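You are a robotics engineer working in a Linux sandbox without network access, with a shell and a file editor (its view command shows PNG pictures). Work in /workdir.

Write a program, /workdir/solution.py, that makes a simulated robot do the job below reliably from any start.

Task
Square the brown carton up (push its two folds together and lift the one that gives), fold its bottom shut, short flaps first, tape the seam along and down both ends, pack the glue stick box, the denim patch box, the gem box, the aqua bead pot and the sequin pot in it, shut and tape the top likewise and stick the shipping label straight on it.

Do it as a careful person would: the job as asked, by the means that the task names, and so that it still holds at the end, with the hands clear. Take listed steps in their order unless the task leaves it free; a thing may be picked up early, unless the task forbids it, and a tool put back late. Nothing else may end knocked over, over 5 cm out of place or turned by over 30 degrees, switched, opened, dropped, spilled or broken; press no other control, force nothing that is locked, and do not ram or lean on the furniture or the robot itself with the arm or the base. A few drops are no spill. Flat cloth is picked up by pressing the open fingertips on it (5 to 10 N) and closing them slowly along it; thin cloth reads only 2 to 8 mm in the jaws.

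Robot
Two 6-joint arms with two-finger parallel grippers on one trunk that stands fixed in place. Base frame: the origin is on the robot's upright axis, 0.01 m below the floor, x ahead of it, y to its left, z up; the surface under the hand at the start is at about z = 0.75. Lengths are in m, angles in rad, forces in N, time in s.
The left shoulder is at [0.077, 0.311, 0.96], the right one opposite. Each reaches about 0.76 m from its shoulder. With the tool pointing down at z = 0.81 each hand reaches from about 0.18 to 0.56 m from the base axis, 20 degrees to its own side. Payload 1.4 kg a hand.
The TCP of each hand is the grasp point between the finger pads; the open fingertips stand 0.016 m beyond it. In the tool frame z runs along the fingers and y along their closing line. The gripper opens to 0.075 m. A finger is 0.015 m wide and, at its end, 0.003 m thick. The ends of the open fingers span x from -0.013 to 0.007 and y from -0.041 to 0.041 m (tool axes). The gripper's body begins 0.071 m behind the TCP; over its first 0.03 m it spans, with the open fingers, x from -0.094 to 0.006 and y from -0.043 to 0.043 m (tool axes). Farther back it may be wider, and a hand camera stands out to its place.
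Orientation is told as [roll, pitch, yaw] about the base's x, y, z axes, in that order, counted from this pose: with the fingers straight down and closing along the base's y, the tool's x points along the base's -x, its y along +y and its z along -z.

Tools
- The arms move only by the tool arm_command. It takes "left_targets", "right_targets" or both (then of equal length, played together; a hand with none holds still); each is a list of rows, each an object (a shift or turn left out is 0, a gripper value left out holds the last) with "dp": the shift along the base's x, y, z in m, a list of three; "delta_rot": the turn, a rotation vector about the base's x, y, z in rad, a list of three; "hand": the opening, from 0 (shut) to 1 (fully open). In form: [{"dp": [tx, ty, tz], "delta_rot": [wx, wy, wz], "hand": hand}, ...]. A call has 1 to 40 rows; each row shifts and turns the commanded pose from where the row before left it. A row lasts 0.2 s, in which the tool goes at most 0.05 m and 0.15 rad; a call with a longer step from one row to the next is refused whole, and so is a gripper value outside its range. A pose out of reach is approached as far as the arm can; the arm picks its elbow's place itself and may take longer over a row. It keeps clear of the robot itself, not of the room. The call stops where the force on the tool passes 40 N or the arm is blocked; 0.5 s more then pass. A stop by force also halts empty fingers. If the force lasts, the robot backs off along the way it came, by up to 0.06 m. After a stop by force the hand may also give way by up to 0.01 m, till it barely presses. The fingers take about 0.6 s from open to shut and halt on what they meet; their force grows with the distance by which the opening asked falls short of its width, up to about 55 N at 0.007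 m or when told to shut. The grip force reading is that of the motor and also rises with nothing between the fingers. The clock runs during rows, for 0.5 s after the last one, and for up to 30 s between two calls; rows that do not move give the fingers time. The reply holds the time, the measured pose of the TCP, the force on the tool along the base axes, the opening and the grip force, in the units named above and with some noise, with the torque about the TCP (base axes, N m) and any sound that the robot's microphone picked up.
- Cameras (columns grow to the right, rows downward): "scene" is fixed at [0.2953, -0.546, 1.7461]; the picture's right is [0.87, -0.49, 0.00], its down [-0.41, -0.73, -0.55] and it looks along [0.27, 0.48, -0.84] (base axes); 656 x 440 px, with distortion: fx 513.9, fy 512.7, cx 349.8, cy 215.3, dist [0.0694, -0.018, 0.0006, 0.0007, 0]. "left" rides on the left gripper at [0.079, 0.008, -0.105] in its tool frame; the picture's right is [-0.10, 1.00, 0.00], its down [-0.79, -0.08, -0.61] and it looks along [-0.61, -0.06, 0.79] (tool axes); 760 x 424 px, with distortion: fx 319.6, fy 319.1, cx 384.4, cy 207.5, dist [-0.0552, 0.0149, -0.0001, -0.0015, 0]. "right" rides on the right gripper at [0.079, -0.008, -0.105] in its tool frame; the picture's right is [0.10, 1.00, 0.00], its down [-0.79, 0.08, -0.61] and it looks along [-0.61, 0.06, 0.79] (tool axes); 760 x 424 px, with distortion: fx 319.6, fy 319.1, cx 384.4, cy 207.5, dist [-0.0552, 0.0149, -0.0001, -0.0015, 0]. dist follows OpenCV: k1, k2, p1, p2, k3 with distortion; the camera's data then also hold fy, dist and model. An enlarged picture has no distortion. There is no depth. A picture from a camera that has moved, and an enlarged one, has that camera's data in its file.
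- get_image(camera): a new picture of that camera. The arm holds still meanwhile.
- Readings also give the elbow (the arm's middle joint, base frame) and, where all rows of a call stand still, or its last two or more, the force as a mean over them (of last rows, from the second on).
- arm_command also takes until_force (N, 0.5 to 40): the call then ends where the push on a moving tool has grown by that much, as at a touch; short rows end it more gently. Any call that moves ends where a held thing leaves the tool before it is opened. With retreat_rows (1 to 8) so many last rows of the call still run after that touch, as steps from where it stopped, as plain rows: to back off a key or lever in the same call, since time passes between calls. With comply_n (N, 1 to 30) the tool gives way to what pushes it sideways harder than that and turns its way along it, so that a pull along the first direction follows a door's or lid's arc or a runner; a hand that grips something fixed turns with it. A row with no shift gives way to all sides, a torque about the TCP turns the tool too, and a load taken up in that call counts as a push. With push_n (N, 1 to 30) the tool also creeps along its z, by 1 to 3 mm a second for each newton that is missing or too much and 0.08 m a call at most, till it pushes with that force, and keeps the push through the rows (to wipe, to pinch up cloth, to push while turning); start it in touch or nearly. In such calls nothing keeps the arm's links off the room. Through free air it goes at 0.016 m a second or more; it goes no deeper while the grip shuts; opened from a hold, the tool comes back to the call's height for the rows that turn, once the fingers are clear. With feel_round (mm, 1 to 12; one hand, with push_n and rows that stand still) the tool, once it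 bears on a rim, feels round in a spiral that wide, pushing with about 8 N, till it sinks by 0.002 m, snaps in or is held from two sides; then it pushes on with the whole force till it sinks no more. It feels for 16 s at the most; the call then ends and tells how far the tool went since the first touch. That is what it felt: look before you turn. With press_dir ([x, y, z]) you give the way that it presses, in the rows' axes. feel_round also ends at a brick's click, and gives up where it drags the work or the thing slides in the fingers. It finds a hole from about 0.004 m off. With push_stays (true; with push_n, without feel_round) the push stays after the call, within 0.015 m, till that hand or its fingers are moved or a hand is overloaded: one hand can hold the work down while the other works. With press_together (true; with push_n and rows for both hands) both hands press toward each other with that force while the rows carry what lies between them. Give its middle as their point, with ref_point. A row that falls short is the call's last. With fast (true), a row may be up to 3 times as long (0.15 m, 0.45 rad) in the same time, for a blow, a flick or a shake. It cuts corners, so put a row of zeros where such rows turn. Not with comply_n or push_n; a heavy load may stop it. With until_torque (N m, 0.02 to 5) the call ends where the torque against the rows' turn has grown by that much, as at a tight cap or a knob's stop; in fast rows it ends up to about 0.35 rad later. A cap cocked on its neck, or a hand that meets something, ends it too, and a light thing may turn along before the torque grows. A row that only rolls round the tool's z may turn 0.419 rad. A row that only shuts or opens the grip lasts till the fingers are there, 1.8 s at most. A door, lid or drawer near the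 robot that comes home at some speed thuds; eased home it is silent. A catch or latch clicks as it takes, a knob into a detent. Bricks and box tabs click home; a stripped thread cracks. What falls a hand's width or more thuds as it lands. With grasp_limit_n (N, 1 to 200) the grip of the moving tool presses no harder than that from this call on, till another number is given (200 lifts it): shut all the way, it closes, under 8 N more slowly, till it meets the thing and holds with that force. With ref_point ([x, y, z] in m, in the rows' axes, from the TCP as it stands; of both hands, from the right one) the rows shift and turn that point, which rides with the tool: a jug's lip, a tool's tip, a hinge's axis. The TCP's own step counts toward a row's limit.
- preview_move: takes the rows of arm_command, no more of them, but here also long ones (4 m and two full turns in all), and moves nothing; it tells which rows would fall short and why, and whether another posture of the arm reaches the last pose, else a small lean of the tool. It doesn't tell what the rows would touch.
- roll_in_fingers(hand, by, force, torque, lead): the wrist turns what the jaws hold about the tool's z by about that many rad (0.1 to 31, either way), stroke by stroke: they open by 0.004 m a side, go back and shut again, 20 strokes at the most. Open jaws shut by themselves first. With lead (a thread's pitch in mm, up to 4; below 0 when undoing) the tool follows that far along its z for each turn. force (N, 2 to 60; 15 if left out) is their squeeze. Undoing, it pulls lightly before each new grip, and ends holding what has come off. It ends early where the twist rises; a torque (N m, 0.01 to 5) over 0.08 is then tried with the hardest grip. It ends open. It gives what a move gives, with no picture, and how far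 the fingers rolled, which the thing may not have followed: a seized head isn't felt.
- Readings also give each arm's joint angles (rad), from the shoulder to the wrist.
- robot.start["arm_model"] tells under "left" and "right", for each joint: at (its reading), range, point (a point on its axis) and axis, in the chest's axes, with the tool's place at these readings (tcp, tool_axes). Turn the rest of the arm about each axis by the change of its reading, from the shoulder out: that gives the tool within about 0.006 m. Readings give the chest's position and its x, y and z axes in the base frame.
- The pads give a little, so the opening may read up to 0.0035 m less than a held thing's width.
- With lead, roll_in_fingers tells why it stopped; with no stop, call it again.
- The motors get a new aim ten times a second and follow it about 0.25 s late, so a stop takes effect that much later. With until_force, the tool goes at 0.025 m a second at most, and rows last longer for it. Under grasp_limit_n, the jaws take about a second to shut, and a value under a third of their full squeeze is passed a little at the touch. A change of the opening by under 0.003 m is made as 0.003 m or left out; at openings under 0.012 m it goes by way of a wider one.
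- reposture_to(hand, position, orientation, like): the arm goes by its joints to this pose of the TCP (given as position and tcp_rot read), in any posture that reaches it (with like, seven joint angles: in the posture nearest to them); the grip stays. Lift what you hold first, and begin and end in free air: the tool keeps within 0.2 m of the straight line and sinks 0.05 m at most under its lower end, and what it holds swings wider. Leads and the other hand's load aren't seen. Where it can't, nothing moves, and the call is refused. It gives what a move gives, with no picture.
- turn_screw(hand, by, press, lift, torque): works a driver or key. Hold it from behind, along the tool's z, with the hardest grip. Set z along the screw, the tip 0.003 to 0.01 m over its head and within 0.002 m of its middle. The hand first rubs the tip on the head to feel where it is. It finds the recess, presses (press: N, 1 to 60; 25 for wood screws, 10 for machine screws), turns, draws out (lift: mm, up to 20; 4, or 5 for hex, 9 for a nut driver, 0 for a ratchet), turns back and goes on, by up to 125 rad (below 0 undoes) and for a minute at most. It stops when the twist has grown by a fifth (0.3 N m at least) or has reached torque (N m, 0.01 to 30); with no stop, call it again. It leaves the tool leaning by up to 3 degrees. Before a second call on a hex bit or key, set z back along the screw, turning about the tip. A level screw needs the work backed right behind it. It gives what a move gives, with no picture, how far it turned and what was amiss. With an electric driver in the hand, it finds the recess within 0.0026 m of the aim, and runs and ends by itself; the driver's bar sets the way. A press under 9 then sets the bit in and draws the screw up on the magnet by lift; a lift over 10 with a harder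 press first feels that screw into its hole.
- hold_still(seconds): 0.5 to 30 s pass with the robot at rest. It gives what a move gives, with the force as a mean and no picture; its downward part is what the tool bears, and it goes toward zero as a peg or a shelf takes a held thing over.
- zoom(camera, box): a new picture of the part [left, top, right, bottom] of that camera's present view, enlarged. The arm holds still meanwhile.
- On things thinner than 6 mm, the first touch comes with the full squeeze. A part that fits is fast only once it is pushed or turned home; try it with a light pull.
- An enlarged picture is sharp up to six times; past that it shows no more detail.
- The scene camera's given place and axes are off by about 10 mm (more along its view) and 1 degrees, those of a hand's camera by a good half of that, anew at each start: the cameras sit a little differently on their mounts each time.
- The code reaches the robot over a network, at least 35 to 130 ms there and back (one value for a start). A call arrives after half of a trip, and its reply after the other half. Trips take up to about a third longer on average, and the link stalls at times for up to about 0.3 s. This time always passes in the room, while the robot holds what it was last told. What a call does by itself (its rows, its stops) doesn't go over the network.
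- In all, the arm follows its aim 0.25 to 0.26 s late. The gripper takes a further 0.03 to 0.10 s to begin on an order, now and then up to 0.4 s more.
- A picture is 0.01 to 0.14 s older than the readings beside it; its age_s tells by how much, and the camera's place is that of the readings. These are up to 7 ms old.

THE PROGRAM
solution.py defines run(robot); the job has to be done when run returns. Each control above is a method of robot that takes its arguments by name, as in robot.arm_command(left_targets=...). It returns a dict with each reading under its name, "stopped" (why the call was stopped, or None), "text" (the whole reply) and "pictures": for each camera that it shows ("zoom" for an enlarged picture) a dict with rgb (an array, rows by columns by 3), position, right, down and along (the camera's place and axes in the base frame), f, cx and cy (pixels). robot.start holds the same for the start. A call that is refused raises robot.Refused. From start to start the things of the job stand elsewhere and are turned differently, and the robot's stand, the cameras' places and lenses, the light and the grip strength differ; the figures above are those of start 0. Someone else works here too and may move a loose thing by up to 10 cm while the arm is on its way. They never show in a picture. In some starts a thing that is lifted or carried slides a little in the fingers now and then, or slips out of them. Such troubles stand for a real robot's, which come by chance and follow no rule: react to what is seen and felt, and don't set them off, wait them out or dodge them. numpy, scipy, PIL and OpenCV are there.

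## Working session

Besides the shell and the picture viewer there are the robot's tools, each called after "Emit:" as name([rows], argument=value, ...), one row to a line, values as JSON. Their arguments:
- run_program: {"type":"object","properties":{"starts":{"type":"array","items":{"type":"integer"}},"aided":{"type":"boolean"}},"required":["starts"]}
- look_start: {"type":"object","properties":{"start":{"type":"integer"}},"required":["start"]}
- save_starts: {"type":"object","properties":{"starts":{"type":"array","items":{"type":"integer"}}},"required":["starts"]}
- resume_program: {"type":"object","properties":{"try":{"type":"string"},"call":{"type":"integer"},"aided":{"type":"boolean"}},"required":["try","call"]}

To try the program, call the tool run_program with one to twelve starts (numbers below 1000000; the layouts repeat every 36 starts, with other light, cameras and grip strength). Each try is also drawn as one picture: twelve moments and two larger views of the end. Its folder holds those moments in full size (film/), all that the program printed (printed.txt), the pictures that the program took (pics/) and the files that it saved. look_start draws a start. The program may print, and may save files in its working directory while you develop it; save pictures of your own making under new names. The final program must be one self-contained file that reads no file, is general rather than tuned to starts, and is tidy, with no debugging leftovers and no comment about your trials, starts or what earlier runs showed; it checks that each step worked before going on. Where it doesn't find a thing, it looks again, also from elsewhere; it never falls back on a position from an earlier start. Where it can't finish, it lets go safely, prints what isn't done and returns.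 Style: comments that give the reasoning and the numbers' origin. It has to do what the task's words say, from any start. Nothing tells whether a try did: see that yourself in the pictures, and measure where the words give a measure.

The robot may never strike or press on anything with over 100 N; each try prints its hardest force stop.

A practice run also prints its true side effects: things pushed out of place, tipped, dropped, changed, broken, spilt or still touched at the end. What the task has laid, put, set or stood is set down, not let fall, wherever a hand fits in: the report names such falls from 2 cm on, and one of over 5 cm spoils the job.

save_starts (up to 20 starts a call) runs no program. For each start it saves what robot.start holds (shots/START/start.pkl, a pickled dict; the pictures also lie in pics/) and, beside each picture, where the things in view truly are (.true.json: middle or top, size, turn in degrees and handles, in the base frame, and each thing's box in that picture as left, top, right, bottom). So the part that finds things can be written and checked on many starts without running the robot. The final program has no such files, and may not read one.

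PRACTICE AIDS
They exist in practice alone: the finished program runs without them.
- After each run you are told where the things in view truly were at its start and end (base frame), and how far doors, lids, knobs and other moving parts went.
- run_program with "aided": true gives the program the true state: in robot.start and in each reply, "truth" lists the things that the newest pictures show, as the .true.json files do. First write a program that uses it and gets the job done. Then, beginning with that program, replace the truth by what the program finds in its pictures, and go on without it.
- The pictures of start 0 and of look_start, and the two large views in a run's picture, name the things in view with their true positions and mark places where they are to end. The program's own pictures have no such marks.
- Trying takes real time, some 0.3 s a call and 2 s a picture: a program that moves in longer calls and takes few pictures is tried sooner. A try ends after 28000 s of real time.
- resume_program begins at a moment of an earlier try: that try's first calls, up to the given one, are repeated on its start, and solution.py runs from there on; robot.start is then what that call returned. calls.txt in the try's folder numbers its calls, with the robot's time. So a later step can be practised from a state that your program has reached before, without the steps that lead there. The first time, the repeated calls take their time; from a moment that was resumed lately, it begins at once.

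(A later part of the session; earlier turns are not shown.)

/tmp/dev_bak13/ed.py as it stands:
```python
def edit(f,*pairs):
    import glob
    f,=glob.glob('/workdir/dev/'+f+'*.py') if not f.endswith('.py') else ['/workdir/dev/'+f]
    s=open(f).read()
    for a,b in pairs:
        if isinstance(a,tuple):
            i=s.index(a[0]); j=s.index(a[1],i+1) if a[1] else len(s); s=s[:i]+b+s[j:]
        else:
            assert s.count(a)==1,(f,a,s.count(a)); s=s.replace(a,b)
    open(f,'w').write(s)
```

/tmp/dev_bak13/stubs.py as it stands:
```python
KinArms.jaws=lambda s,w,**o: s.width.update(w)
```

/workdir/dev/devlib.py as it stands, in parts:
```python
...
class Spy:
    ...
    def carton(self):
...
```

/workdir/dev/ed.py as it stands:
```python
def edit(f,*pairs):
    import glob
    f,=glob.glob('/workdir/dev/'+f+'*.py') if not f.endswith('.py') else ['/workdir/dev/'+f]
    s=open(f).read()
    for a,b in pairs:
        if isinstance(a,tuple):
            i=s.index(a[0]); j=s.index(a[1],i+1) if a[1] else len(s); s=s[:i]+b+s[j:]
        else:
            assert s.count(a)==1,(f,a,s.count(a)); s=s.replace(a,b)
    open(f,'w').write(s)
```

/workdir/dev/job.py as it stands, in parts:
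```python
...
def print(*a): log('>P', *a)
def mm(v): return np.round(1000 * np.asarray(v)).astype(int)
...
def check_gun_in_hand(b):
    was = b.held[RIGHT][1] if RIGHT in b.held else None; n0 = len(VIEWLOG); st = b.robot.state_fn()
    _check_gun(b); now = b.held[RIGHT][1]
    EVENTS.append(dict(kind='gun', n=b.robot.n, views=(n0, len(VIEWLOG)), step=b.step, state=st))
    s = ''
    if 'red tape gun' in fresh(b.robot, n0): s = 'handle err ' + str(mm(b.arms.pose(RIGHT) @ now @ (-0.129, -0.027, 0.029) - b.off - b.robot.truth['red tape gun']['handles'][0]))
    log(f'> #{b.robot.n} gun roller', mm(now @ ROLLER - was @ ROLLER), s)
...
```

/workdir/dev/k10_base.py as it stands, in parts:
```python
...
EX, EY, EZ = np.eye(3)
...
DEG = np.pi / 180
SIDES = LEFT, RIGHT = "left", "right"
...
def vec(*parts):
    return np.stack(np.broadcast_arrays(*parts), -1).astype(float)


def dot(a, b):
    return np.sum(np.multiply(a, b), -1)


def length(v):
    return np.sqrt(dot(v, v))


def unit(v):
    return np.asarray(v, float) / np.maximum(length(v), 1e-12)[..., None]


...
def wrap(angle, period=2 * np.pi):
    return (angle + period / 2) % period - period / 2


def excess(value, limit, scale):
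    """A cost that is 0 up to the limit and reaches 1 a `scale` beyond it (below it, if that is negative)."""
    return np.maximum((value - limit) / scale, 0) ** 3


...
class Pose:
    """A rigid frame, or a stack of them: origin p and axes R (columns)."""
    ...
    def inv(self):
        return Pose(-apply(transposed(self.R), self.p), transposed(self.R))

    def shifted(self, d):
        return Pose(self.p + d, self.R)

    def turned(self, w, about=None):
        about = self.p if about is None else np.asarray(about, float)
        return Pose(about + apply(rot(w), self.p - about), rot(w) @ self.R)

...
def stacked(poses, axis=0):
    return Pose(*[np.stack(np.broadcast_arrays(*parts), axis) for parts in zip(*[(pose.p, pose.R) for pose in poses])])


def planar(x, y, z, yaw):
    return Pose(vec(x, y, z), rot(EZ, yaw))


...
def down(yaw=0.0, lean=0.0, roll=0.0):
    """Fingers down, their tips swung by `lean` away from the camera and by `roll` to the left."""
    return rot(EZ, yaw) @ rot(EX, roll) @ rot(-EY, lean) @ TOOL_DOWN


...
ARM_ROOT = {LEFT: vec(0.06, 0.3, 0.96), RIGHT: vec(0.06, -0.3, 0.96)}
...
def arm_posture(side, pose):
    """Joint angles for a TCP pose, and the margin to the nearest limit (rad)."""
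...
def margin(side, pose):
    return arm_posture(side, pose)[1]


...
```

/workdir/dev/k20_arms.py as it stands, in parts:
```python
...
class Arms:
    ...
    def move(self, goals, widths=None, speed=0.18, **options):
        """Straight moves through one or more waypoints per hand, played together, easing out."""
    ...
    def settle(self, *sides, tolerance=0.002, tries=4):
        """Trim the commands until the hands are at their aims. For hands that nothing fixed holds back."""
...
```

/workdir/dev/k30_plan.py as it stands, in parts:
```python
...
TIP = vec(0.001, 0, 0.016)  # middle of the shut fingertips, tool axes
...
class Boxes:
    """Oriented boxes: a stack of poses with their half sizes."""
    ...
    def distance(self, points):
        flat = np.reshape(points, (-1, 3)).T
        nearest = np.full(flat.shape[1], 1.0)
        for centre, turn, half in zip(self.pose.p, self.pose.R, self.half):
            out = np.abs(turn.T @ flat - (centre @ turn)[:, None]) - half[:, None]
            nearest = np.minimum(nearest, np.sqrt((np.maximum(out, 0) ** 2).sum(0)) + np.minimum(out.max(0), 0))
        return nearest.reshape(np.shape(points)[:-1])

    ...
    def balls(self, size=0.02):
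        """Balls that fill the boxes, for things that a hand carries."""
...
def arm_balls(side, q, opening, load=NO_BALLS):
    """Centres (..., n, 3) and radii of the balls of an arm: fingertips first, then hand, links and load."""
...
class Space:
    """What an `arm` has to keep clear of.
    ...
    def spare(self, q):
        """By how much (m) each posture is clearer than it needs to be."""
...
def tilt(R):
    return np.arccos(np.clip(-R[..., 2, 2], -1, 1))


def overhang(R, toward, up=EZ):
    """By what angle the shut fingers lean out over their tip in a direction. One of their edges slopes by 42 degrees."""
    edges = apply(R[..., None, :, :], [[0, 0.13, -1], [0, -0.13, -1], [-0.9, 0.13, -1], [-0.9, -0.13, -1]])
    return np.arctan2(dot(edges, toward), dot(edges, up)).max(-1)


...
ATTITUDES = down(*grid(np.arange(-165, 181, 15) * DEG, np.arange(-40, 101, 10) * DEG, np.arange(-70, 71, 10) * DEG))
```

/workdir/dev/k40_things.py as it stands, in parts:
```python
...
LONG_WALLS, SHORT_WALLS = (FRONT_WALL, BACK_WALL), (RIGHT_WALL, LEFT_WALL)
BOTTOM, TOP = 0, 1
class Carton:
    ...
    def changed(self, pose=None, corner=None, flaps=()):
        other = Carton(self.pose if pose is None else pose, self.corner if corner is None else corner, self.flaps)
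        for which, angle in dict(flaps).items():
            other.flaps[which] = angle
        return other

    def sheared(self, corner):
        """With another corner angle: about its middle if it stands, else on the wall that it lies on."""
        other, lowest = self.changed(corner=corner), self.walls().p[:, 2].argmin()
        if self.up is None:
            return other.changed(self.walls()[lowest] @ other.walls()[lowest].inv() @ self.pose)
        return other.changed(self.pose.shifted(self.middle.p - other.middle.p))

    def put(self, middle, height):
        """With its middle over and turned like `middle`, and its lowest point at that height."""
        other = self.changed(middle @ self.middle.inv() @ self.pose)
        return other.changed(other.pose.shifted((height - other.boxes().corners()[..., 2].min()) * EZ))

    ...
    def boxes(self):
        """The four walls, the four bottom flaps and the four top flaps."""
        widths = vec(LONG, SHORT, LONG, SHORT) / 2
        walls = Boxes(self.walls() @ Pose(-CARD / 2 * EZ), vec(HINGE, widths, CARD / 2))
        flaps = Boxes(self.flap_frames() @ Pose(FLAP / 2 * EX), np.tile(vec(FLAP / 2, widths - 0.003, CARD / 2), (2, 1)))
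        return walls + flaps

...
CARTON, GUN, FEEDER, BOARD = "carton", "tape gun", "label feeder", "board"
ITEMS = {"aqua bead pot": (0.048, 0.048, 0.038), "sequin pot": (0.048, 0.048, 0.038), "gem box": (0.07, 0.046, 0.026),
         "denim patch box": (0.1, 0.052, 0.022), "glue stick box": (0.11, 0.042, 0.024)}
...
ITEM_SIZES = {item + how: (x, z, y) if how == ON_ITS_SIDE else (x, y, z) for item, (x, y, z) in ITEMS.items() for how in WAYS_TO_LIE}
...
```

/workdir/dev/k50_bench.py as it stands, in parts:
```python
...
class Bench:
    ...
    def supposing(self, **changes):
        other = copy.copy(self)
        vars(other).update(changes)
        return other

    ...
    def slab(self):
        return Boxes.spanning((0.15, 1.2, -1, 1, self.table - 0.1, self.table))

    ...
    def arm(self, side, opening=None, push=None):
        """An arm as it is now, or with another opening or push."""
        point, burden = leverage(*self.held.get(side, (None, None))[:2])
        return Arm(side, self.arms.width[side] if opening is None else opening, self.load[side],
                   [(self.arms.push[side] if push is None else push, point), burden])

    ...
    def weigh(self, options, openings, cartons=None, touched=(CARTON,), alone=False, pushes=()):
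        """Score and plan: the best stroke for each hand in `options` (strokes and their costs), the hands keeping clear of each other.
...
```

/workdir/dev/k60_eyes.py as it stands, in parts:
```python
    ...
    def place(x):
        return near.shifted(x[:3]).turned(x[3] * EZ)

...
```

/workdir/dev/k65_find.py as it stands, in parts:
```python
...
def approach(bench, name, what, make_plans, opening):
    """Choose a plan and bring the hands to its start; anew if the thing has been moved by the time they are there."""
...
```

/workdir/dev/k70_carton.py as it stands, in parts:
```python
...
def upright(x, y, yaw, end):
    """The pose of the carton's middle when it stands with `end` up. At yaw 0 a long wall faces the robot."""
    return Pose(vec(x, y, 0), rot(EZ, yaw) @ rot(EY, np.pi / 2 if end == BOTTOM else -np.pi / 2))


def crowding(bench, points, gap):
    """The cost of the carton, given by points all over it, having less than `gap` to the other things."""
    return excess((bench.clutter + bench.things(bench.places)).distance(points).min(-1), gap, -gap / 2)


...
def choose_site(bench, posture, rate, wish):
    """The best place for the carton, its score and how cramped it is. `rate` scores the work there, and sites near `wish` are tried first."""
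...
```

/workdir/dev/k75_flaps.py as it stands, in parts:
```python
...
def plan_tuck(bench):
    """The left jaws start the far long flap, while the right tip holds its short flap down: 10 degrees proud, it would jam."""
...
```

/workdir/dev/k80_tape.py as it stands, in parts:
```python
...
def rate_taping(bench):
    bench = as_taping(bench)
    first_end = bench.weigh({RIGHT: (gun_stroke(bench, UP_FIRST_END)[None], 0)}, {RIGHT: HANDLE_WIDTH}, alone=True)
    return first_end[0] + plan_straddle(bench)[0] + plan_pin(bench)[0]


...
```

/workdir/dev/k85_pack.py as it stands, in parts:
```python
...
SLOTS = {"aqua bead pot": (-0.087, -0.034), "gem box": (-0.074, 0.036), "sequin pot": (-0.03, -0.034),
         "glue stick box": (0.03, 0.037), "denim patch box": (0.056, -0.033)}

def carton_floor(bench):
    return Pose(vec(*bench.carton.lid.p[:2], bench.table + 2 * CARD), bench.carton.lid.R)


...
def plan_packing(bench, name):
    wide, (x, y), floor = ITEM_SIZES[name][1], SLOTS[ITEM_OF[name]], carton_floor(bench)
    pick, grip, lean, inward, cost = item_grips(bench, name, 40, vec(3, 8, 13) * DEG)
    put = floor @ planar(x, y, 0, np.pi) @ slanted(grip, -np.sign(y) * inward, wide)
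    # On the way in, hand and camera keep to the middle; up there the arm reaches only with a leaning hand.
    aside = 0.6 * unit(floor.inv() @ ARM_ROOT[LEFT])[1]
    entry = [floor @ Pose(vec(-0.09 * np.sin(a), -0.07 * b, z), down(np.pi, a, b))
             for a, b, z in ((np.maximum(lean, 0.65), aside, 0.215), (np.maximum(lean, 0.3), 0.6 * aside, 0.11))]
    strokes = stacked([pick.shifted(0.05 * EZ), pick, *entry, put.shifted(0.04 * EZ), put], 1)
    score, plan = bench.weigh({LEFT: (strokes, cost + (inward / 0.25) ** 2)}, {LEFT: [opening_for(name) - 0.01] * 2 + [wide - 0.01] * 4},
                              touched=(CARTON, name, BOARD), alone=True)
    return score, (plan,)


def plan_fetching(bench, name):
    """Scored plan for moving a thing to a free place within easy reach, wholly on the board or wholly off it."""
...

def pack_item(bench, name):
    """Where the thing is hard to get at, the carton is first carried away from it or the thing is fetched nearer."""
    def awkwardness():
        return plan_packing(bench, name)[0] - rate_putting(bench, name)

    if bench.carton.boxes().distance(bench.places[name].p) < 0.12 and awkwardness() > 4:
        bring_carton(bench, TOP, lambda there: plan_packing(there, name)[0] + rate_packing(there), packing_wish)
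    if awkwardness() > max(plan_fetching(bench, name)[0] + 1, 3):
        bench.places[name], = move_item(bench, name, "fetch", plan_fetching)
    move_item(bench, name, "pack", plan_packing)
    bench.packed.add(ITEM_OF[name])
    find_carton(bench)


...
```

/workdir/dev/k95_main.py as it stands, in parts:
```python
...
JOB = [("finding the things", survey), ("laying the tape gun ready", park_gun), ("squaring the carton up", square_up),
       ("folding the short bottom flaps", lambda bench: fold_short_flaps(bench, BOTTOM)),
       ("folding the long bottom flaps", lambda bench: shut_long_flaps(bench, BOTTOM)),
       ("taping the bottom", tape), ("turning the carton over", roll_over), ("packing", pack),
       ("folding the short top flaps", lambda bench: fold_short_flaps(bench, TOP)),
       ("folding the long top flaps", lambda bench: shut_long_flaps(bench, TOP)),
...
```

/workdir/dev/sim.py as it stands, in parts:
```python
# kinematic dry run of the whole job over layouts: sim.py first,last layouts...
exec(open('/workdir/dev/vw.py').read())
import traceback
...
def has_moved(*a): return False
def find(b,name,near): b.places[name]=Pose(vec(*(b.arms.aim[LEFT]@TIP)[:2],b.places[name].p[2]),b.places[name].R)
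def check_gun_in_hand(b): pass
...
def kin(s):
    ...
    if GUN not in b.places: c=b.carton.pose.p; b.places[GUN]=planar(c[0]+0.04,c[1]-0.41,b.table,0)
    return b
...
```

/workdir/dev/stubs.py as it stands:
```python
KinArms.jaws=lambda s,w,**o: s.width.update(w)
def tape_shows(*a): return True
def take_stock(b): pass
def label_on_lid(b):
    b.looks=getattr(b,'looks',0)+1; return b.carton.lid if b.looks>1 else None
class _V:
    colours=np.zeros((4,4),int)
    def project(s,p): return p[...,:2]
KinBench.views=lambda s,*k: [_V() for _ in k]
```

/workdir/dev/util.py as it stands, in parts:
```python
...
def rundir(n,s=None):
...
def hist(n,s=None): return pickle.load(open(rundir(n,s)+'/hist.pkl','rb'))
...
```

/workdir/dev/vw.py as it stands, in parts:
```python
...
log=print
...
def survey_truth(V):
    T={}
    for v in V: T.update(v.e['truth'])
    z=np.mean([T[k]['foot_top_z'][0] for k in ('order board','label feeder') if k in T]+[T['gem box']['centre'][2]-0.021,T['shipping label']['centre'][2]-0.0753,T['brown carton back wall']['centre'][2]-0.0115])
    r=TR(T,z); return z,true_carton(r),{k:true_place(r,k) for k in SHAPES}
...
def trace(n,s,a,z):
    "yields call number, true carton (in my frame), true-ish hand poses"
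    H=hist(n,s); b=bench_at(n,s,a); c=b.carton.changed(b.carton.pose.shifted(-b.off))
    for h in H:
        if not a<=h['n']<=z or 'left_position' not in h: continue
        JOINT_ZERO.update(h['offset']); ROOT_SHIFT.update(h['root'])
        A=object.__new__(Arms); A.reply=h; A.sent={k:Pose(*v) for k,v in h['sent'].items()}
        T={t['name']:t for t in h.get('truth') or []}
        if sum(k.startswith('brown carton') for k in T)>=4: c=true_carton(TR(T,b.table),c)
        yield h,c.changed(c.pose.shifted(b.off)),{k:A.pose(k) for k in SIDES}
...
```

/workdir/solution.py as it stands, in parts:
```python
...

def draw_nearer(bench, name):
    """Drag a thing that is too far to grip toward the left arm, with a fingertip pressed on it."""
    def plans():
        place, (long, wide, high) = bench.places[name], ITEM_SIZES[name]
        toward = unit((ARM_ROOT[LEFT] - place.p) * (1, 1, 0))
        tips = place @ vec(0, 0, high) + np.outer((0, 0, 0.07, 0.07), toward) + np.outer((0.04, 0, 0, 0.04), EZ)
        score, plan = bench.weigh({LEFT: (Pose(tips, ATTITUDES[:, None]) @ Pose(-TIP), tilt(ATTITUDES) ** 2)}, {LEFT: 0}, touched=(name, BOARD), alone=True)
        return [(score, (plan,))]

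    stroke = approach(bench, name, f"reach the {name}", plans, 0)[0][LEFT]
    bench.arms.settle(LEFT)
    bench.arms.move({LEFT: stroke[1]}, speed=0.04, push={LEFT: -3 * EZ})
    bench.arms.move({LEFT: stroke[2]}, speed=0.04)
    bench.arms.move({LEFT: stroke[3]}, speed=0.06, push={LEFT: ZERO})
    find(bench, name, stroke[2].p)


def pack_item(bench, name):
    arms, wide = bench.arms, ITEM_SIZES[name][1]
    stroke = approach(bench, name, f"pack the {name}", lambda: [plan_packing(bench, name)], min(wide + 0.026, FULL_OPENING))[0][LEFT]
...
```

```bash
cd /workdir && cat > /tmp/t6.py <<'E'
__name__='x'
exec(open('/workdir/dev/sim.py').read())
for s in range(36):
    b=kin(s); b.carton=b.carton.sheared(np.pi/2).put(upright(0.42,-0.06,0.5,TOP),b.table); b.carton=b.carton.changed(flaps={(TOP,SHORT_WALLS):-25*DEG,BOTTOM:np.pi/2}); b.carton=b.carton.put(b.carton.middle,b.table)
    out=[]
    for n in ITEMS:
        p=b.places[n]; d=p.p-ARM_ROOT[LEFT]; r=length(d[:2])
        if r>0.5:
            bb=b.supposing(places={k:v for k,v in b.places.items() if k==n or k not in ITEMS})
            a,f=plan_packing(bb,n)[0],plan_fetching(bb,n)[0]
            if a>2.5: out.append(f"{n[:5]} ({p.p[0]:.2f},{p.p[1]:.2f}) r{r:.3f} a{abs(wrap(p.yaw-np.arctan2(d[1],d[0]),np.pi))/DEG:.0f} {a:.1f}/{f:.1f}")
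    if out: print(s,' | '.join(out))
E
python3 /tmp/t6.py; grep -n "reach the" -A12 runs/066_start14/log.txt | cut -c1-190 | head -40
```

```text
0 sequi (0.64,0.24) r0.584 a55 2.9/0.5
3 denim (0.55,0.16) r0.504 a84 6.3/0.0 | glue  (0.62,0.15) r0.580 a84 4.0/2.5
4 denim (0.60,0.16) r0.554 a73 6.3/0.3 | glue  (0.67,0.17) r0.629 a75 40.0/40.0
6 glue  (0.61,0.22) r0.556 a79 2.7/0.7
9 sequi (0.67,0.35) r0.617 a44 20.9/0.5
14 sequi (0.67,0.32) r0.609 a88 20.8/0.4
19 glue  (0.64,0.33) r0.577 a89 4.0/2.5
23 denim (0.63,0.45) r0.585 a71 7.2/1.1 | glue  (0.71,0.44) r0.661 a74 40.0/40.0
28 glue  (0.62,0.33) r0.558 a83 2.7/1.1
29 denim (0.64,0.30) r0.575 a85 6.1/1.9 | glue  (0.71,0.31) r0.654 a86 40.0/40.0
32 denim (0.57,0.37) r0.518 a87 6.3/0.3 | glue  (0.65,0.39) r0.598 a87 7.6/5.4
33 denim (0.61,0.28) r0.548 a86 5.3/0.9 | glue  (0.69,0.28) r0.628 a86 40.0/40.0
34 glue  (0.61,0.37) r0.558 a86 2.7/1.1
610:- reach the sequin pot 0.1
611--     left margin 0.27 z[ 0.33 -0.09 -0.94] cam[0.26 0.97 0.  ] -> z[ 0.33 -0.09 -0.94] cam[0.26 0.97 0.  ]
612-#583 arm_ t=1119.2 | R[ 0.266 -0.463  1.02 ] e[-4 -3  0] r[ 0  0 -1] F[ 5 -3  4] w74.9 C[0.35, -0.06, 0.799] y119 t90 fb=90 rb=90 rt=-22 W=91.4
613-#584 arm_ t=1124.4 | L[0.326 0.14  1.012] e[-4  2 -3] r[ 1  1 -1] F[ 3 -3  2] w0.0
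614-#585 arm_ t=1127.8 | L[0.652 0.315 0.841] e[-2  3 -3] r[0 0 1] F[-16   0  -1] w0.0 C[0.35, -0.06, 0.799] y119 t90 rt=-22 W=91.4
615-#586 hold t=1128.8 | L[0.653 0.314 0.842] e[-1  3 -2] r[0 0 0] F[-17   0   0] w0.0 | R[ 0.266 -0.464  1.02 ] e[-4 -4  0] r[0 0 0] F[ 6 -3  4] w74.9
616-#587 get_ left C[0.35, -0.06, 0.799] y119 t90 bb=90 rt=-22 W=91.4
617-> #587 locate sequin pot False [18 23 -1] 0
618-#588 arm_ t=1130.9 | L[0.56  0.375 0.937] e[-4  1 -2] r[0 1 0] F[12  0  1] w0.0 C[0.35, -0.06, 0.799] y119 t90 lt=-24 rb=90 rt=-22 W=91.4
619-#589 arm_ t=1132.0 | L[0.558 0.376 0.935] e[-6  1 -4] r[0 1 1] F[12  0  2] w75.0
620-#590 hold t=1133.1 | L[0.558 0.376 0.935] e[-6  1 -4] r[0 1 1] F[12  0  2] w75.0 | R[ 0.266 -0.464  1.02 ] e[-4 -4  0] r[0 0 0] F[ 6 -3  4] w74.9
621-- #591 locate sequin pot True [ 3  3 -1] 0
622-> #591 has_moved sequin pot
623:- reach the sequin pot 0.1
624--     left margin 0.27 z[ 0.33  0.09 -0.94] cam[ 0.26 -0.97  0.  ] -> z[ 0.33  0.09 -0.94] cam[ 0.26 -0.97  0.  ]
625-#592 arm_ t=1134.4 | R[ 0.266 -0.464  1.02 ] e[-4 -4  0] r[0 0 0] F[ 6 -3  5] w74.9
626-#593 arm_ t=1139.6 | L[0.556 0.377 0.935] e[-8  3 -4] r[0 1 1] F[10  0  1] w0.0
627-#594 arm_ t=1145.2 | L[0.638 0.292 0.842] e[ 0  2 -2] r[0 0 0] F[-15   1   0] w0.0 C[0.35, -0.06, 0.799] y119 t90 bb=90 rt=-22 W=91.4
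628-#595 hold t=1146.2 | L[0.64  0.292 0.842] e[ 1  1 -2] r[0 0 0] F[-15   0   0] w0.0 | R[ 0.266 -0.464  1.02 ] e[-4 -4  0] r[0 0 0] F[ 6 -3  4] w74.9
629-> #596 locate sequin pot False [ 3  3 -1] 0
630-#597 arm_ t=1151.8 | L[0.556 0.357 0.942] e[ 0 -1  1] r[0 0 0] F[ 1 -1 -3] w0.0 C[0.35, -0.06, 0.799] y119 t90 lt=-24 rb=90 rt=-22 W=91.4
631-#598 arm_ t=1152.9 | L[0.555 0.357 0.944] e[-1 -1  3] r[0 0 0] F[ 4 -1 -2] w75.0
632-#599 hold t=1153.9 | L[0.555 0.357 0.944] e[-1 -1  3] r[0 0 0] F[12  0  2] w75.0 | R[ 0.266 -0.464  1.02 ] e[-4 -4  0] r[0 0 0] F[ 6 -3  4] w74.9
633-#600 get_ left C[0.35, -0.06, 0.799] y119 t90 rb=90 rt=-22 W=91.4
634-- #600 locate sequin pot True [ 3  3 -1] 0
635-> #600 has_moved sequin pot
636:- reach the sequin pot 0.1
637--     left margin 0.29 z[ 0.33  0.09 -0.94] cam[-0.26  0.97  0.  ] -> z[ 0.33  0.09 -0.94] cam[-0.26  0.97  0.  ]
638-#601 arm_ t=1155.2 | R[ 0.266 -0.464  1.02 ] e[-4 -4  0] r[0 0 0] F[ 6 -3  5] w74.9
639-#602 arm_ t=1160.5 | L[0.555 0.358 0.945] e[ 0 -1  3] r[0 0 0] F[ 0 -1 -4] w0.0
640-#603 arm_ t=1162.5 | L[0.638 0.288 0.842] e[-1 -1 -2] r[0 0 0] F[-15   3   0] w0.0 C[0.35, -0.06, 0.799] y119 t90 rt=-22 W=91.4
641-#604 arm_ t=1163.4 | L[0.642 0.289 0.845] e[3 0 1] r[ 0 -1  0] F[-15   2  -1] w0.0
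642-#605 arm_ t=1164.4 | L[0.642 0.289 0.845] e[3 0 1] r[ 0 -1  0] F[3 1 1] w0.0
643-#606 arm_ t=1165.3 | L[0.638 0.29  0.839] e[-1  0 -4] r[0 0 0] F[10 -1  0] w0.0 C[0.35, -0.06, 0.799] y119 t90 bb=90 rt=-22 W=91.4
644-#607 arm_ t=1166.3 | L[0.634 0.29  0.84 ] e[-5  0 -3] r[0 1 1] F[11 -1 -3] w0.0
645-#608 arm_ t=1168.3 | L[0.631 0.287 0.8  ] e[-8 -3 -4] r[-1  2  0] F[-1  1  6] w0.0
646-#609 arm_ t=1171.1 | L[0.555 0.289 0.785] e[-14  -1 -18] r[-1  3  0] F[11 -1 -3] w0.0 C[0.35, -0.06, 0.799] y119 t90 bb=90 rb=90 rt=-22 W=91.4
647-#610 arm_ t=1172.7 | L[0.567 0.29  0.841] e[-2  0 -3] r[0 0 1] F[ 0  2 -6] w0.0 C[0.35, -0.06, 0.799] y119 t90 rb=90 rt=-22 W=91.4
648-#611 arm_ t=1174.4 | L[0.507 0.386 0.942] e[-1  2  0] r[0 0 0] F[-2 -2 -5] w0.0 C[0.35, -0.06, 0.799] y119 t90 lt=-24 rt=-22 W=91.4
```

```bash
cd /workdir && cat > /tmp/t7.py <<'E'
__name__='x'
exec(open('/workdir/dev/sim.py').read())
b=kin(3); c0=b.carton.sheared(np.pi/2).changed(flaps={(TOP,SHORT_WALLS):-25*DEG,BOTTOM:np.pi/2}); b.clutter=Boxes()
for x,y,w in ((0.40,-0.08,28),(0.42,-0.06,28),(0.42,-0.12,38),(0.38,-0.12,38),(0.38,-0.12,18),(0.42,-0.04,38),(0.42,0,38)):
    b.carton=c0.put(upright(x,y,w*DEG,TOP),b.table)
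    print(x,y,w,[[round(float(plan_packing(b.supposing(places={n:planar(0.42,0.38,b.table+0.05,yaw)}),n)[0]),1) for yaw in (0,np.pi/2)] for n in ITEMS])
b.carton=c0.put(upright(0.40,-0.08,28*DEG,TOP),b.table); n='denim patch box'
sc,(pl,)=plan_packing(b.supposing(places={n:planar(0.42,0.38,b.table+0.05,0)}),n); S=pl[LEFT]
print(margin(LEFT,S).round(2)); F=carton_floor(b).inv()
for P in S[2:]:
    c,r=arm_balls(LEFT,arm_posture(LEFT,P)[0],0.042); d=b.carton.boxes().distance(c)-r; k=d.argmin(); print(mm(F@P.p),(F.R@P.R[:,2]).round(2),k,mm(d[k]),mm(F@c[k]),(arm_posture(LEFT,P)[0]/DEG).round())
E
python3 /tmp/t7.py
```

```text
0.4 -0.08 28 [[1.1, 1.1], [0.7, 0.7], [0.5, 0.5], [6.1, 6.1], [1.6, 1.6]]
0.42 -0.06 28 [[1.1, 1.1], [0.6, 0.6], [0.5, 0.5], [6.1, 6.1], [1.6, 1.6]]
0.42 -0.12 38 [[40.0, 40.0], [40.0, 40.0], [40.0, 40.0], [40.0, 40.0], [40.0, 40.0]]
0.38 -0.12 38 [[1.1, 1.1], [8.1, 8.1], [0.5, 0.5], [6.1, 6.1], [8.1, 8.1]]
0.38 -0.12 18 [[1.1, 1.1], [2.9, 2.9], [0.5, 0.5], [6.1, 6.1], [8.1, 8.1]]
0.42 -0.04 38 [[1.1, 1.1], [0.2, 0.2], [0.5, 0.5], [2.0, 2.0], [0.7, 0.7]]
0.42 0 38 [[1.1, 1.1], [0.4, 0.4], [0.5, 0.5], [0.7, 0.7], [0.4, 0.4]]
[0.91 0.82 0.52 0.67 1.28 1.25]
[-54  -9 215] [-0.61 -0.1  -0.79] 0 55 [-61 -32 208] [ 49.  43.  55.  44.  88. -15.]
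[-45  -6 110] [-0.5  -0.07 -0.86] 31 35 [ 88   0 175] [ 49.  50.  64.  36.  87. -14.]
[ 56 -33  60] [-0.5  -0.05 -0.86] 32 -5 [155 -29 141] [ 42.  35. 101.  14.  82. -19.]
[ 56 -33  20] [-0.5  -0.05 -0.86] 33 -7 [124 -28 113] [ 42.  41. 103.   7.  82. -19.]
```

```bash
cd /workdir && cat > /tmp/e3.py <<'E'
exec(open('/workdir/dev/ed.py').read())
edit('k85',(("    # On the way in, hand","    strokes = stacked([pick.shifted(0.05 * EZ), pick, *entry"),'''    # On the way in, hand and camera keep to the middle; up there the arm reaches only with a leaning hand, the more so the farther off.
    root = floor.inv() @ ARM_ROOT[LEFT]
    least, aside = np.interp(length(root[:2]), (0.46, 0.57), (0.3, 0.7)), 0.6 * unit(root)[1]
    entry = [floor @ Pose(vec(-0.09 * np.sin(a), -0.07 * b, z), down(np.pi, a, b))
             for a, b, z in ((np.maximum(lean, least + 0.3), aside, 0.215), (np.maximum(lean, least), 0.6 * aside, 0.11))]
'''),
("def pack_item(bench, name):",'''def draw_nearer(bench, name):
    """Hook the shut fingertips behind a thing that is too far to grip, and pull it toward the left arm."""
    def plans():
        place, (long, wide, high) = bench.places[name], ITEM_SIZES[name]
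        out = unit((place.p - ARM_ROOT[LEFT]) * (1, 1, 0))
        out = out if long == wide else place.R[:, 1] * np.sign(place.R[:, 1] @ out)
        tips = place.p + np.outer(wide / 2 + vec(0.025, 0.025, -0.085, -0.075), out) + np.outer(0.009 + vec(0.05, 0, 0, 0.05), EZ)
        cost = tilt(ATTITUDES) ** 2 + 2 * dot(ATTITUDES[..., 0], out) ** 2 + excess(overhang(ATTITUDES, -out), 0.55, 0.2)
        score, plan = bench.weigh({LEFT: (Pose(tips, ATTITUDES[:, None]) @ Pose(-TIP), cost)}, {LEFT: 0}, touched=(name, BOARD), alone=True)
        return [(score, (plan,))]

    stroke = approach(bench, name, f"reach the {name}", plans, 0)[0][LEFT]
    bench.arms.settle(LEFT)
    for pose in stroke[1:]:
        bench.arms.move({LEFT: pose}, speed=0.04)
    find(bench, name, stroke[2].p)


def pack_item(bench, name):'''),
('''    if awkwardness() > max(plan_fetching''','''    if awkwardness() > 4 and plan_fetching(bench, name)[0] > 4:
        draw_nearer(bench, name)
    if awkwardness() > max(plan_fetching'''),
("or the thing is fetched nearer","or the thing is brought nearer"))
edit('sim.py',("b.places[name]=Pose(vec(*(b.arms.aim[LEFT]@TIP)[:2],b.places[name].p[2]),b.places[name].R)","b.places[name]=b.places[name].shifted(0.09*unit((near-b.places[name].p)*(1,1,0)))"))
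E
python3 /tmp/e3.py; python3 /tmp/t7.py | head -7;  dev/S 7,7 3 4 23 29 32 33 | cut -c1-400
```

```text
0.4 -0.08 28 [[1.1, 1.1], [0.7, 0.7], [0.5, 0.5], [6.1, 6.1], [1.6, 1.6]]
0.42 -0.06 28 [[1.1, 1.1], [0.6, 0.6], [0.5, 0.5], [6.1, 6.1], [1.6, 1.6]]
0.42 -0.12 38 [[1.1, 1.1], [9.0, 9.0], [0.5, 0.5], [6.1, 6.1], [8.1, 8.1]]
0.38 -0.12 38 [[1.1, 1.1], [1.4, 1.4], [0.5, 0.5], [6.1, 6.1], [6.9, 6.9]]
0.38 -0.12 18 [[1.1, 1.1], [1.8, 1.8], [0.5, 0.5], [6.1, 6.1], [6.5, 6.5]]
0.42 -0.04 38 [[1.1, 1.1], [0.2, 0.2], [0.5, 0.5], [2.0, 2.0], [0.7, 0.7]]
0.42 0 38 [[1.1, 1.1], [0.4, 0.4], [0.5, 0.5], [0.7, 0.7], [0.4, 0.4]]
3 carry:0.7 bend-flap:0.3 pack-sequi-pot:0.2 pack-aqua-bead-pot:1.0 pack-gem-box:0.6 pack-denim-patch-box:1.1 pack-glue-stick-box:3.1 (0.38,-0.06,48)| T588 cpu42
4 carry:0.9 bend-flap:1.5 pack-gem-box:0.9 pack-aqua-bead-pot:1.0 pack-sequi-pot:2.6 pack-denim-patch-box:6.8! reach-glue-stick-box:2.7 pack-glue-stick-box:8.0! (0.44,-0.08,58)| T609 cpu38
23 carry:0.7 bend-flap:0.2 pack-sequi-pot:0.4 pack-gem-box:0.5 pack-aqua-bead-pot:1.0 pack-denim-patch-box:2.2 reach-glue-stick-box:6.5! pack-glue-stick-box:1.4 (0.44,-0.00,38)| T634 cpu45
29 carry:0.7 bend-flap:0.2 pack-sequi-pot:0.4 pack-gem-box:0.7 pack-aqua-bead-pot:1.0 pack-denim-patch-box:3.5 reach-glue-stick-box:5.2! pack-glue-stick-box:1.4 (0.44,-0.00,38)| T618 cpu39
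32 carry:0.7 bend-flap:0.1 pack-sequi-pot:0.4 pack-gem-box:0.5 pack-denim-patch-box:1.0 pack-aqua-bead-pot:1.0 reach-glue-stick-box:0.5 pack-glue-stick-box:0.3 (0.42,-0.00,38)| T639 cpu44
33 carry:0.7 bend-flap:0.1 pack-sequi-pot:0.4 pack-gem-box:0.5 pack-aqua-bead-pot:1.0 pack-denim-patch-box:1.7 reach-glue-stick-box:2.7 pack-glue-stick-box:0.6 (0.42,-0.00,38)| T624 cpu41
```

```bash
cd /workdir && cat > /tmp/t8.py <<'E'
__name__='x'
exec(open('/workdir/dev/sim.py').read())
b=kin(3); c0=b.carton.sheared(np.pi/2).changed(flaps={(TOP,SHORT_WALLS):-25*DEG,BOTTOM:np.pi/2}); b.clutter=Boxes()
b.carton=c0.put(upright(0.42,-0.08,38*DEG,TOP),b.table); F=carton_floor(b)
xs=np.arange(-0.1,0.09,0.02); print('      ',mm(xs))
for lean in range(-20,56,10):
    P=F@planar(xs,-0.033,0,np.pi)@Pose(0.02*EZ,down(0,lean*DEG)).turned(8*DEG*EX)
    sp=Space(b.arm(LEFT,0.042),Boxes(),b.carton.boxes()+b.slab()).spare(arm_posture(LEFT,P)[0])
    print(lean,mm(sp),margin(LEFT,P.shifted(0.04*EZ)).round(1))
E
python3 /tmp/t8.py; grep -n "OUTWARD" dev/k75_flaps.py | head -3; sed -n 1,50p dev/k75_flaps.py
```

```text
       [-100  -80  -60  -40  -20    0   20   40   60   80]
-20 [-36 -36 -36 -36 -36 -36 -36 -36 -36 -36] [-6.2 -5.5 -4.9 -4.3 -3.7 -3.1 -2.6 -2.  -1.5 -1. ]
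-10 [-29 -29 -29 -28 -28 -28 -28 -27 -27 -33] [-5.  -4.4 -3.8 -3.2 -2.7 -2.1 -1.6 -1.1 -0.6 -0. ]
0 [-18 -18 -18 -17 -17 -17 -16 -22 -40 -26] [-3.8 -3.2 -2.7 -2.1 -1.6 -1.1 -0.6 -0.   0.3  0.5]
10 [ -5  -4  -4  -4  -3 -11 -29 -37 -19 -17] [-2.6 -2.1 -1.6 -1.1 -0.6  0.   0.4  0.6  0.7  0.8]
20 [ -9  -8  -8   2 -16 -35 -32 -14 -14 -16] [-1.5 -1.  -0.5  0.1  0.4  0.6  0.8  1.   1.   1.1]
30 [-20 -16   2 -14 -34 -31 -16 -11 -17 -14] [-0.4  0.2  0.5  0.7  0.8  1.   1.1  1.2  1.3  1.2]
40 [-17   1  -3 -23 -42 -22 -13 -19 -25 -43] [0.5 0.7 0.8 1.  1.1 1.2 1.3 1.2 1.1 1. ]
50 [ -5  -5  -8 -28 -37 -23 -19 -37 -45 -36] [0.8 1.  1.1 1.2 1.3 1.2 1.1 1.  0.9 0.8]
7:OUTWARD, INWARD, APART = (-18, -36, -54, -26), (17, 34, 50, 30), (-4, -14, -24, -8)


# ----------------------------------------------------------------------------
# Folding the flaps
# ----------------------------------------------------------------------------
# Angles in degrees through which the jaws lead a flap. It stays at about the last.
OUTWARD, INWARD, APART = (-18, -36, -54, -26), (17, 34, 50, 30), (-4, -14, -24, -8)
HOLD_FORCE = 12.0  # keeps the long flaps down


def plan_bend(bench, walls, angles):
    """`walls` gives, for one hand or both, the wall whose upper flap it bends."""
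    carton, end = bench.carton, bench.carton.up
    states = [carton] * 2 + [carton.changed(flaps={(end, tuple(walls.values())): angle * DEG}) for angle in (*angles, angles[-1])]
    if angles[0] > 0:  # the flap's edges then square the carton
        states[3:] = [state.sheared(np.clip(state.corner, 86 * DEG, 94 * DEG)) for state in states[3:]]
    grips, cost = flap_grips(LONG if FRONT_WALL in walls.values() else SHORT)
    off = vec(np.r_[0.045, np.zeros(len(states) - 2), 0.045], 0, 0)
    options = {side: (stacked([state.flap_frames()[end, wall] for state in states]) @ grips[:, None].shifted(off), cost) for side, wall in walls.items()}
    score, plan = bench.weigh(options, dict.fromkeys(walls, FLAP_OPENING), [state.boxes() for state in states], alone=True)
    return score, (plan, states[-1])


def bend_flaps(bench, choices, angles):
    """Bend flaps in the jaws, which neither shoves nor shears the carton."""
    arms = bench.arms
    plan, bent = approach(bench, CARTON, "bend a flap", lambda: [plan_bend(bench, walls, angles) for walls in choices], FLAP_OPENING)
    grip_flaps(bench, plan)
    bench.carton = bent
    # The crease's moment would lift that end of the carton with about 1 N.
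    arms.move(step_of(plan, 2), speed=0.04, push=dict.fromkeys(plan, -3 * (angles[0] > 0) * EZ))
    arms.move({side: stroke[3:-2] for side, stroke in plan.items()}, speed=0.04)
    arms.move(step_of(plan, -2), speed=0.04, push=dict.fromkeys(plan, ZERO))
    arms.jaws(dict.fromkeys(plan, FLAP_OPENING))
    arms.move(step_of(plan, -1), speed=0.1)
    find_carton(bench)


def flap_pushes(frames):
    """Ways for shut fingertips to follow a flap's outer face through its `frames`, and their costs."""
    follow = frames[-1].turn_to(frames) * vec(0, 0.3)[:, None, None, None]
    turned = (rot(follow) @ ATTITUDES[:, None]).reshape(-1, len(frames), 3, 3)
    strokes = Pose(frames @ (0.064, 0, -CARD / 2), turned) @ Pose(-TIP)
    return strokes, 1 - dot(turned[..., 2], frames.R[..., 2]).mean(-1)


def plan_fold(bench, depth):
    """To stay in, a short flap has to be pushed far into the carton."""
    carton, end = bench.carton.sheared(np.pi / 2), bench.carton.up
    angles = np.linspace(carton.flaps[end, SHORT_WALLS], depth, 7)
```

```bash
cd /workdir && cat > /tmp/t9.py <<'E'
__name__='x'
exec(open('/workdir/dev/sim.py').read())
s=int(sys.argv[1]); b=kin(s); OUT=[]
for k in range(1,9): JOB[k][1](b)
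print(s,(b.carton.flaps/DEG).round(), 'board',b.places[BOARD].p.round(2),'feeder',b.places[FEEDER].p.round(2),round(b.places[FEEDER].yaw/DEG),'edge',b.edge.p.round(2))
for x,y,w in ((0.44,-0.04,48),(0.44,-0.08,43),(0.42,0,38),(0.44,-0.02,53)):
    t=b.supposing(carton=b.carton.put(upright(x,y,w*DEG,TOP),b.table)); f=t.supposing(carton=t.carton.changed(flaps={(TOP,SHORT_WALLS):85*DEG}))
    print(s,x,y,w,round(rate_taping(f),1),round(plan_tuck(f)[0],1),crowding(b,t.carton.boxes().balls(0.03)[:,:3],0.035).round(1))
print(s,choose_site(b,upright(0,0,0,TOP),rate_closing,taping_wish)[0].p)
E
python3 /tmp/t9.py 11 & python3 /tmp/t9.py 9; wait; sed -n 50,146p dev/k75_flaps.py
```

```text
11 [[90. 90. 90. 90.]
 [ 0. 85.  0. 85.]] board [0.34 0.36 0.73] feeder [ 0.63 -0.2   0.73] 5 edge [0.18 0.   0.73]
11 0.44 -0.04 48 41.5 0.3 0.0
11 0.44 -0.08 43 42.2 0.3 0.6
11 0.42 0 38 46.3 0.4 0.0
11 0.44 -0.02 53 42.2 0.4 0.0
11 [ 0.42 -0.14  0.  ]
9 [[90. 90. 90. 90.]
 [ 0. 85.  0. 85.]] board [0.56 0.3  0.72] feeder [ 0.58 -0.31  0.72] -13 edge [0.19 0.   0.72]
9 0.44 -0.04 48 41.8 0.6 0.0
9 0.44 -0.08 43 42.6 0.3 0.0
9 0.42 0 38 11.9 0.4 0.0
9 0.44 -0.02 53 42.6 0.4 0.0
9 [0.42 0.02 0.  ]
    angles = np.linspace(carton.flaps[end, SHORT_WALLS], depth, 7)
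    states = [carton.changed(flaps={(end, SHORT_WALLS): pair}) for pair in (angles[0] - 22 * DEG, *angles)]
    frames = {side: stacked([state.flap_frames()[end, wall] for state in states]) for side, wall in carton.left_to_right(SHORT_WALLS).items()}
    boxes = [state.boxes() for state in states[1:2] + states[1:]]
    pushes = {side: vec(0, 0, 2, 3, 4, 4.5, 5, 6)[:, None] * frames[side].R[..., 2] for side in SIDES}  # the crease yields at 4.8 N
    score, plan = bench.weigh({side: flap_pushes(frames[side]) for side in SIDES}, dict.fromkeys(SIDES, 0), boxes, pushes=pushes)
    return score, (plan, pushes, carton.changed(flaps={(end, SHORT_WALLS): 85 * DEG}))


def fold_pair(bench, depth):
    """Fold both short flaps at once, so that the two pushes cancel and the carton stays where it is."""
    arms = bench.arms
    plan, pushes, folded = approach(bench, CARTON, "fold the short flaps", lambda: [plan_fold(bench, depth)], 0)
    before = bench.carton
    for k in range(1, len(plan[LEFT])):
        arms.move(step_of(plan, k), speed=0.06, push=step_of(pushes, k))
        if k > 1 and sum((arms.aim[side].p - arms.pose(side).p) @ unit(pushes[side][k]) for side in SIDES) > 0.035:
            break  # a long flap is in their way
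    else:
        bench.carton = folded
        bench.wait(30)
    arms.move({side: plan[side][k:0:-1] for side in SIDES}, speed=0.1, push=dict.fromkeys(SIDES, ZERO))
    find_carton(bench, before)


def near_and_far(carton):
    return sorted(LONG_WALLS, key=lambda wall: -carton.walls().p[wall] @ carton.lid.R[:, 1])


def shutting(carton, wall, side, count, bracing):
    """The carton's states as a hand shuts a long flap and presses it down, that hand's ways, and both hands' pushes.

    The other hand has hold of the carton, bears down on it with the force `bracing` and pushes back.
    """
    angles = np.linspace(carton.flaps[carton.up, wall], 89 * DEG, count)
    states = [carton.changed(flaps={(carton.up, wall): angle}) for angle in np.r_[angles[0] - 25 * DEG, angles, angles[-1]]]
    frames = stacked([state.flap_frames()[carton.up, wall] for state in states])
    push = np.r_[0, 0, 4, [7.5] * (count - 2), HOLD_FORCE][:, None] * frames.R[..., 2]  # the crease yields at 7.5 N
    return states[1:2] + states[1:], flap_pushes(frames), {side: push, OTHER[side]: push * (-0.9, -0.9, 0) - bracing * EZ}


def plan_tuck(bench):
    """The left jaws start the far long flap, while the right tip holds its short flap down: 10 degrees proud, it would jam."""
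    end, (near, wall), short = bench.carton.up, near_and_far(bench.carton), bench.carton.left_to_right(SHORT_WALLS)[RIGHT]
    carton = bench.carton.changed(flaps={(end, short): 95 * DEG})
    states = [carton] * 2 + [carton.changed(flaps={(end, wall): max(angle * DEG, carton.flaps[end, wall])}) for angle in (18, 36)]
    grips, cost = flap_grips(LONG)
    off = vec(0.045, 0, 0, 0)
    folds = stacked([state.flap_frames()[end, wall] for state in states]) @ grips[:, None].shifted(vec(off, 0, 0))
    # The grip has to leave the right hand room for shutting the near flap next.
    later, (ways, costs), pushes = shutting(states[-1], near, RIGHT, 4, 3)
    score, plan = bench.weigh({LEFT: (folds[:, np.r_[0:4, [3] * 6]], cost), RIGHT: (ways[:, np.r_[[0] * 4, 0:6]], costs)}, {LEFT: 0.02, RIGHT: 0},
                              [state.boxes() for state in states + later], pushes={side: np.pad(push, ((4, 0), (0, 0))) for side, push in pushes.items()})
    across, attitude = grid((-0.04, -0.025, 0.025, 0.04), range(len(ATTITUDES)))
    tips = carton.flap_frames()[end, short] @ vec(0.052, across[:, None], -CARD / 2 - off)
    holds = Pose(tips, ATTITUDES[attitude, None]) @ Pose(-TIP)
    more, plan = bench.weigh({LEFT: (plan[LEFT][None, :4], 0), RIGHT: (holds, 0.3 * tilt(ATTITUDES[attitude]) ** 2)},
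                             {LEFT: 0.02, RIGHT: 0}, [state.boxes() for state in states])
    return max(score, more), (plan, states[-1])


def shut_flap(bench, wall, side):
    """Push a long flap shut and keep it pressed down."""
    arms = bench.arms
    states, ways, pushes = shutting(bench.carton, wall, side, 13, -arms.push[OTHER[side]][2])
    plan = bench.choose("shut a long flap", {side: ways}, {side: 0}, [state.boxes() for state in states], pushes=pushes)
    bench.travel(step_of(plan, 0), {side: 0})
    for k in range(1, len(states) - 1):
        arms.move(step_of(plan, k), speed=0.05, push=step_of(pushes, k))
        # A tip that trails slides toward the crease, where it needs ever more force.
        if k < len(states) - 3:
            arms.settle(side, tolerance=0.004, tries=2)
        require(length(arms.pose(side).p - arms.aim[side].p) < 0.018, "the fingertip slid off its place on a long flap")
    arms.press({side: -HOLD_FORCE * EZ})
    bench.carton = states[-1]


def fold_long_flaps(bench):
    arms, end = bench.arms, bench.carton.up
    plan, tucked = approach(bench, CARTON, "fold a long flap", lambda: [plan_tuck(bench)], {LEFT: FLAP_OPENING, RIGHT: 0})
    before, (near, far) = bench.carton, near_and_far(bench.carton)
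    arms.move({RIGHT: plan[RIGHT][1]}, speed=0.05, push={RIGHT: -1.5 * EZ})
    grip_flaps(bench, {LEFT: plan[LEFT]})
    arms.move({LEFT: plan[LEFT][2:]}, speed=0.04, push={LEFT: -3 * EZ})
    arms.move({RIGHT: plan[RIGHT][0]}, speed=0.1, push={RIGHT: ZERO})
    bench.carton = tucked
    shut_flap(bench, near, RIGHT)
    arms.move({LEFT: plan[LEFT][2]}, speed=0.05, push={LEFT: ZERO})
    arms.jaws({LEFT: FLAP_OPENING})
    bench.carton = bench.carton.changed(flaps={(end, far): max(16 * DEG, before.flaps[end, far])})
    arms.move({LEFT: plan[LEFT][2].shifted(0.05 * bench.carton.flap_frames().R[end, far, :, 0])}, speed=0.1)
    shut_flap(bench, far, LEFT)
    bench.wait(20)
    bench.carton = before.changed(flaps={(end, LONG_WALLS): 53 * DEG})
    arms.move({side: arms.aim[side].shifted(0.065 * EZ - 0.03 * before.walls().R[wall, :, 2])
               for side, wall in zip(SIDES, (far, near))}, speed=0.06, push=dict.fromkeys(SIDES, ZERO))
    find_carton(bench, before)
```

```bash
cd /workdir && cat > /tmp/t10.py <<'E'
exec(open('/workdir/dev/vw.py').read())
for r,S in ((66,(0,1,3,4,7,9,11,14,19,22,28,30)),):
  for s in S:
    H=hist(r,s); last={}; P={}
    steps=[(int(l.split()[3][1:]),l.split()[2]) for l in open(rundir(r,s)+'/log.txt') if l.startswith('> STEP')]
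    for h in H:
        for k in SIDES:
            if k+'_position' in h: P[k]=np.array(h[k+'_position'])
        for t in h.get('truth') or []:
            n=t['name']
            if n.startswith('brown') or n in ('red tape gun','shipping label') or 'centre' not in t: continue
            st=[b for a,b in steps if a<=h['n']][-1]
            if n in last and length(np.subtract(t['centre'],last[n][1]))>0.008 and not (n in ITEMS and int(st)>=7): print(s,'step',st,n,last[n][0],h['n'],mm(np.subtract(t['centre'],last[n][1])),'hand',min(mm(length(p-t['centre'])) for p in P.values()))
            last[n]=h['n'],t['centre']
E
python3 /tmp/t10.py | head -30
```

```text
1 step 2 sequin pot 74 140 [-1  8  0] hand 164
1 step 2 denim patch box 146 147 [5 9 0] hand 147
1 step 2 gem box 146 147 [ 6 15  0] hand 174
1 step 2 sequin pot 146 147 [ 2 20  0] hand 199
1 step 2 glue stick box 147 148 [ 1 19  0] hand 199
1 step 2 denim patch box 147 148 [ 1 19  0] hand 188
1 step 2 gem box 147 148 [ 1 19  0] hand 208
1 step 2 sequin pot 147 148 [ 1 20  0] hand 220
1 step 2 order board 146 150 [ 7 34  0] hand 138
1 step 2 glue stick box 158 159 [0 9 0] hand 217
1 step 2 aqua bead pot 74 169 [ 9 51  0] hand 405
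1 step 2 glue stick box 187 188 [ 3 16  0] hand 163
1 step 2 denim patch box 187 188 [ 2 17  0] hand 133
1 step 2 gem box 187 188 [ 3 18  0] hand 148
1 step 2 aqua bead pot 187 188 [ 3 17  0] hand 227
1 step 2 sequin pot 187 188 [ 2 18  0] hand 167
1 step 2 glue stick box 188 189 [ 0 10  0] hand 179
1 step 2 denim patch box 188 189 [ 1 11  0] hand 154
1 step 2 gem box 188 189 [ 0 11  0] hand 166
1 step 2 aqua bead pot 188 189 [ 1 12  0] hand 243
1 step 2 sequin pot 188 189 [ 0 11  0] hand 178
1 step 2 glue stick box 190 191 [1 9 0] hand 174
1 step 2 denim patch box 190 191 [1 8 0] hand 148
1 step 2 order board 187 212 [ 5 37  0] hand 322
4 step 5 sequin pot 378 379 [ 8 32  0] hand 429
4 step 5 aqua bead pot 393 394 [ 0 11  0] hand 307
4 step 5 sequin pot 393 394 [9 7 0] hand 281
7 step 2 label feeder 164 167 [ 32 -55   0] hand 280
30 step 1 folded shorts 76 76 [ -8  -1 -17] hand 356
30 step 1 folded shorts 76 77 [ 8  1 17] hand 341
```

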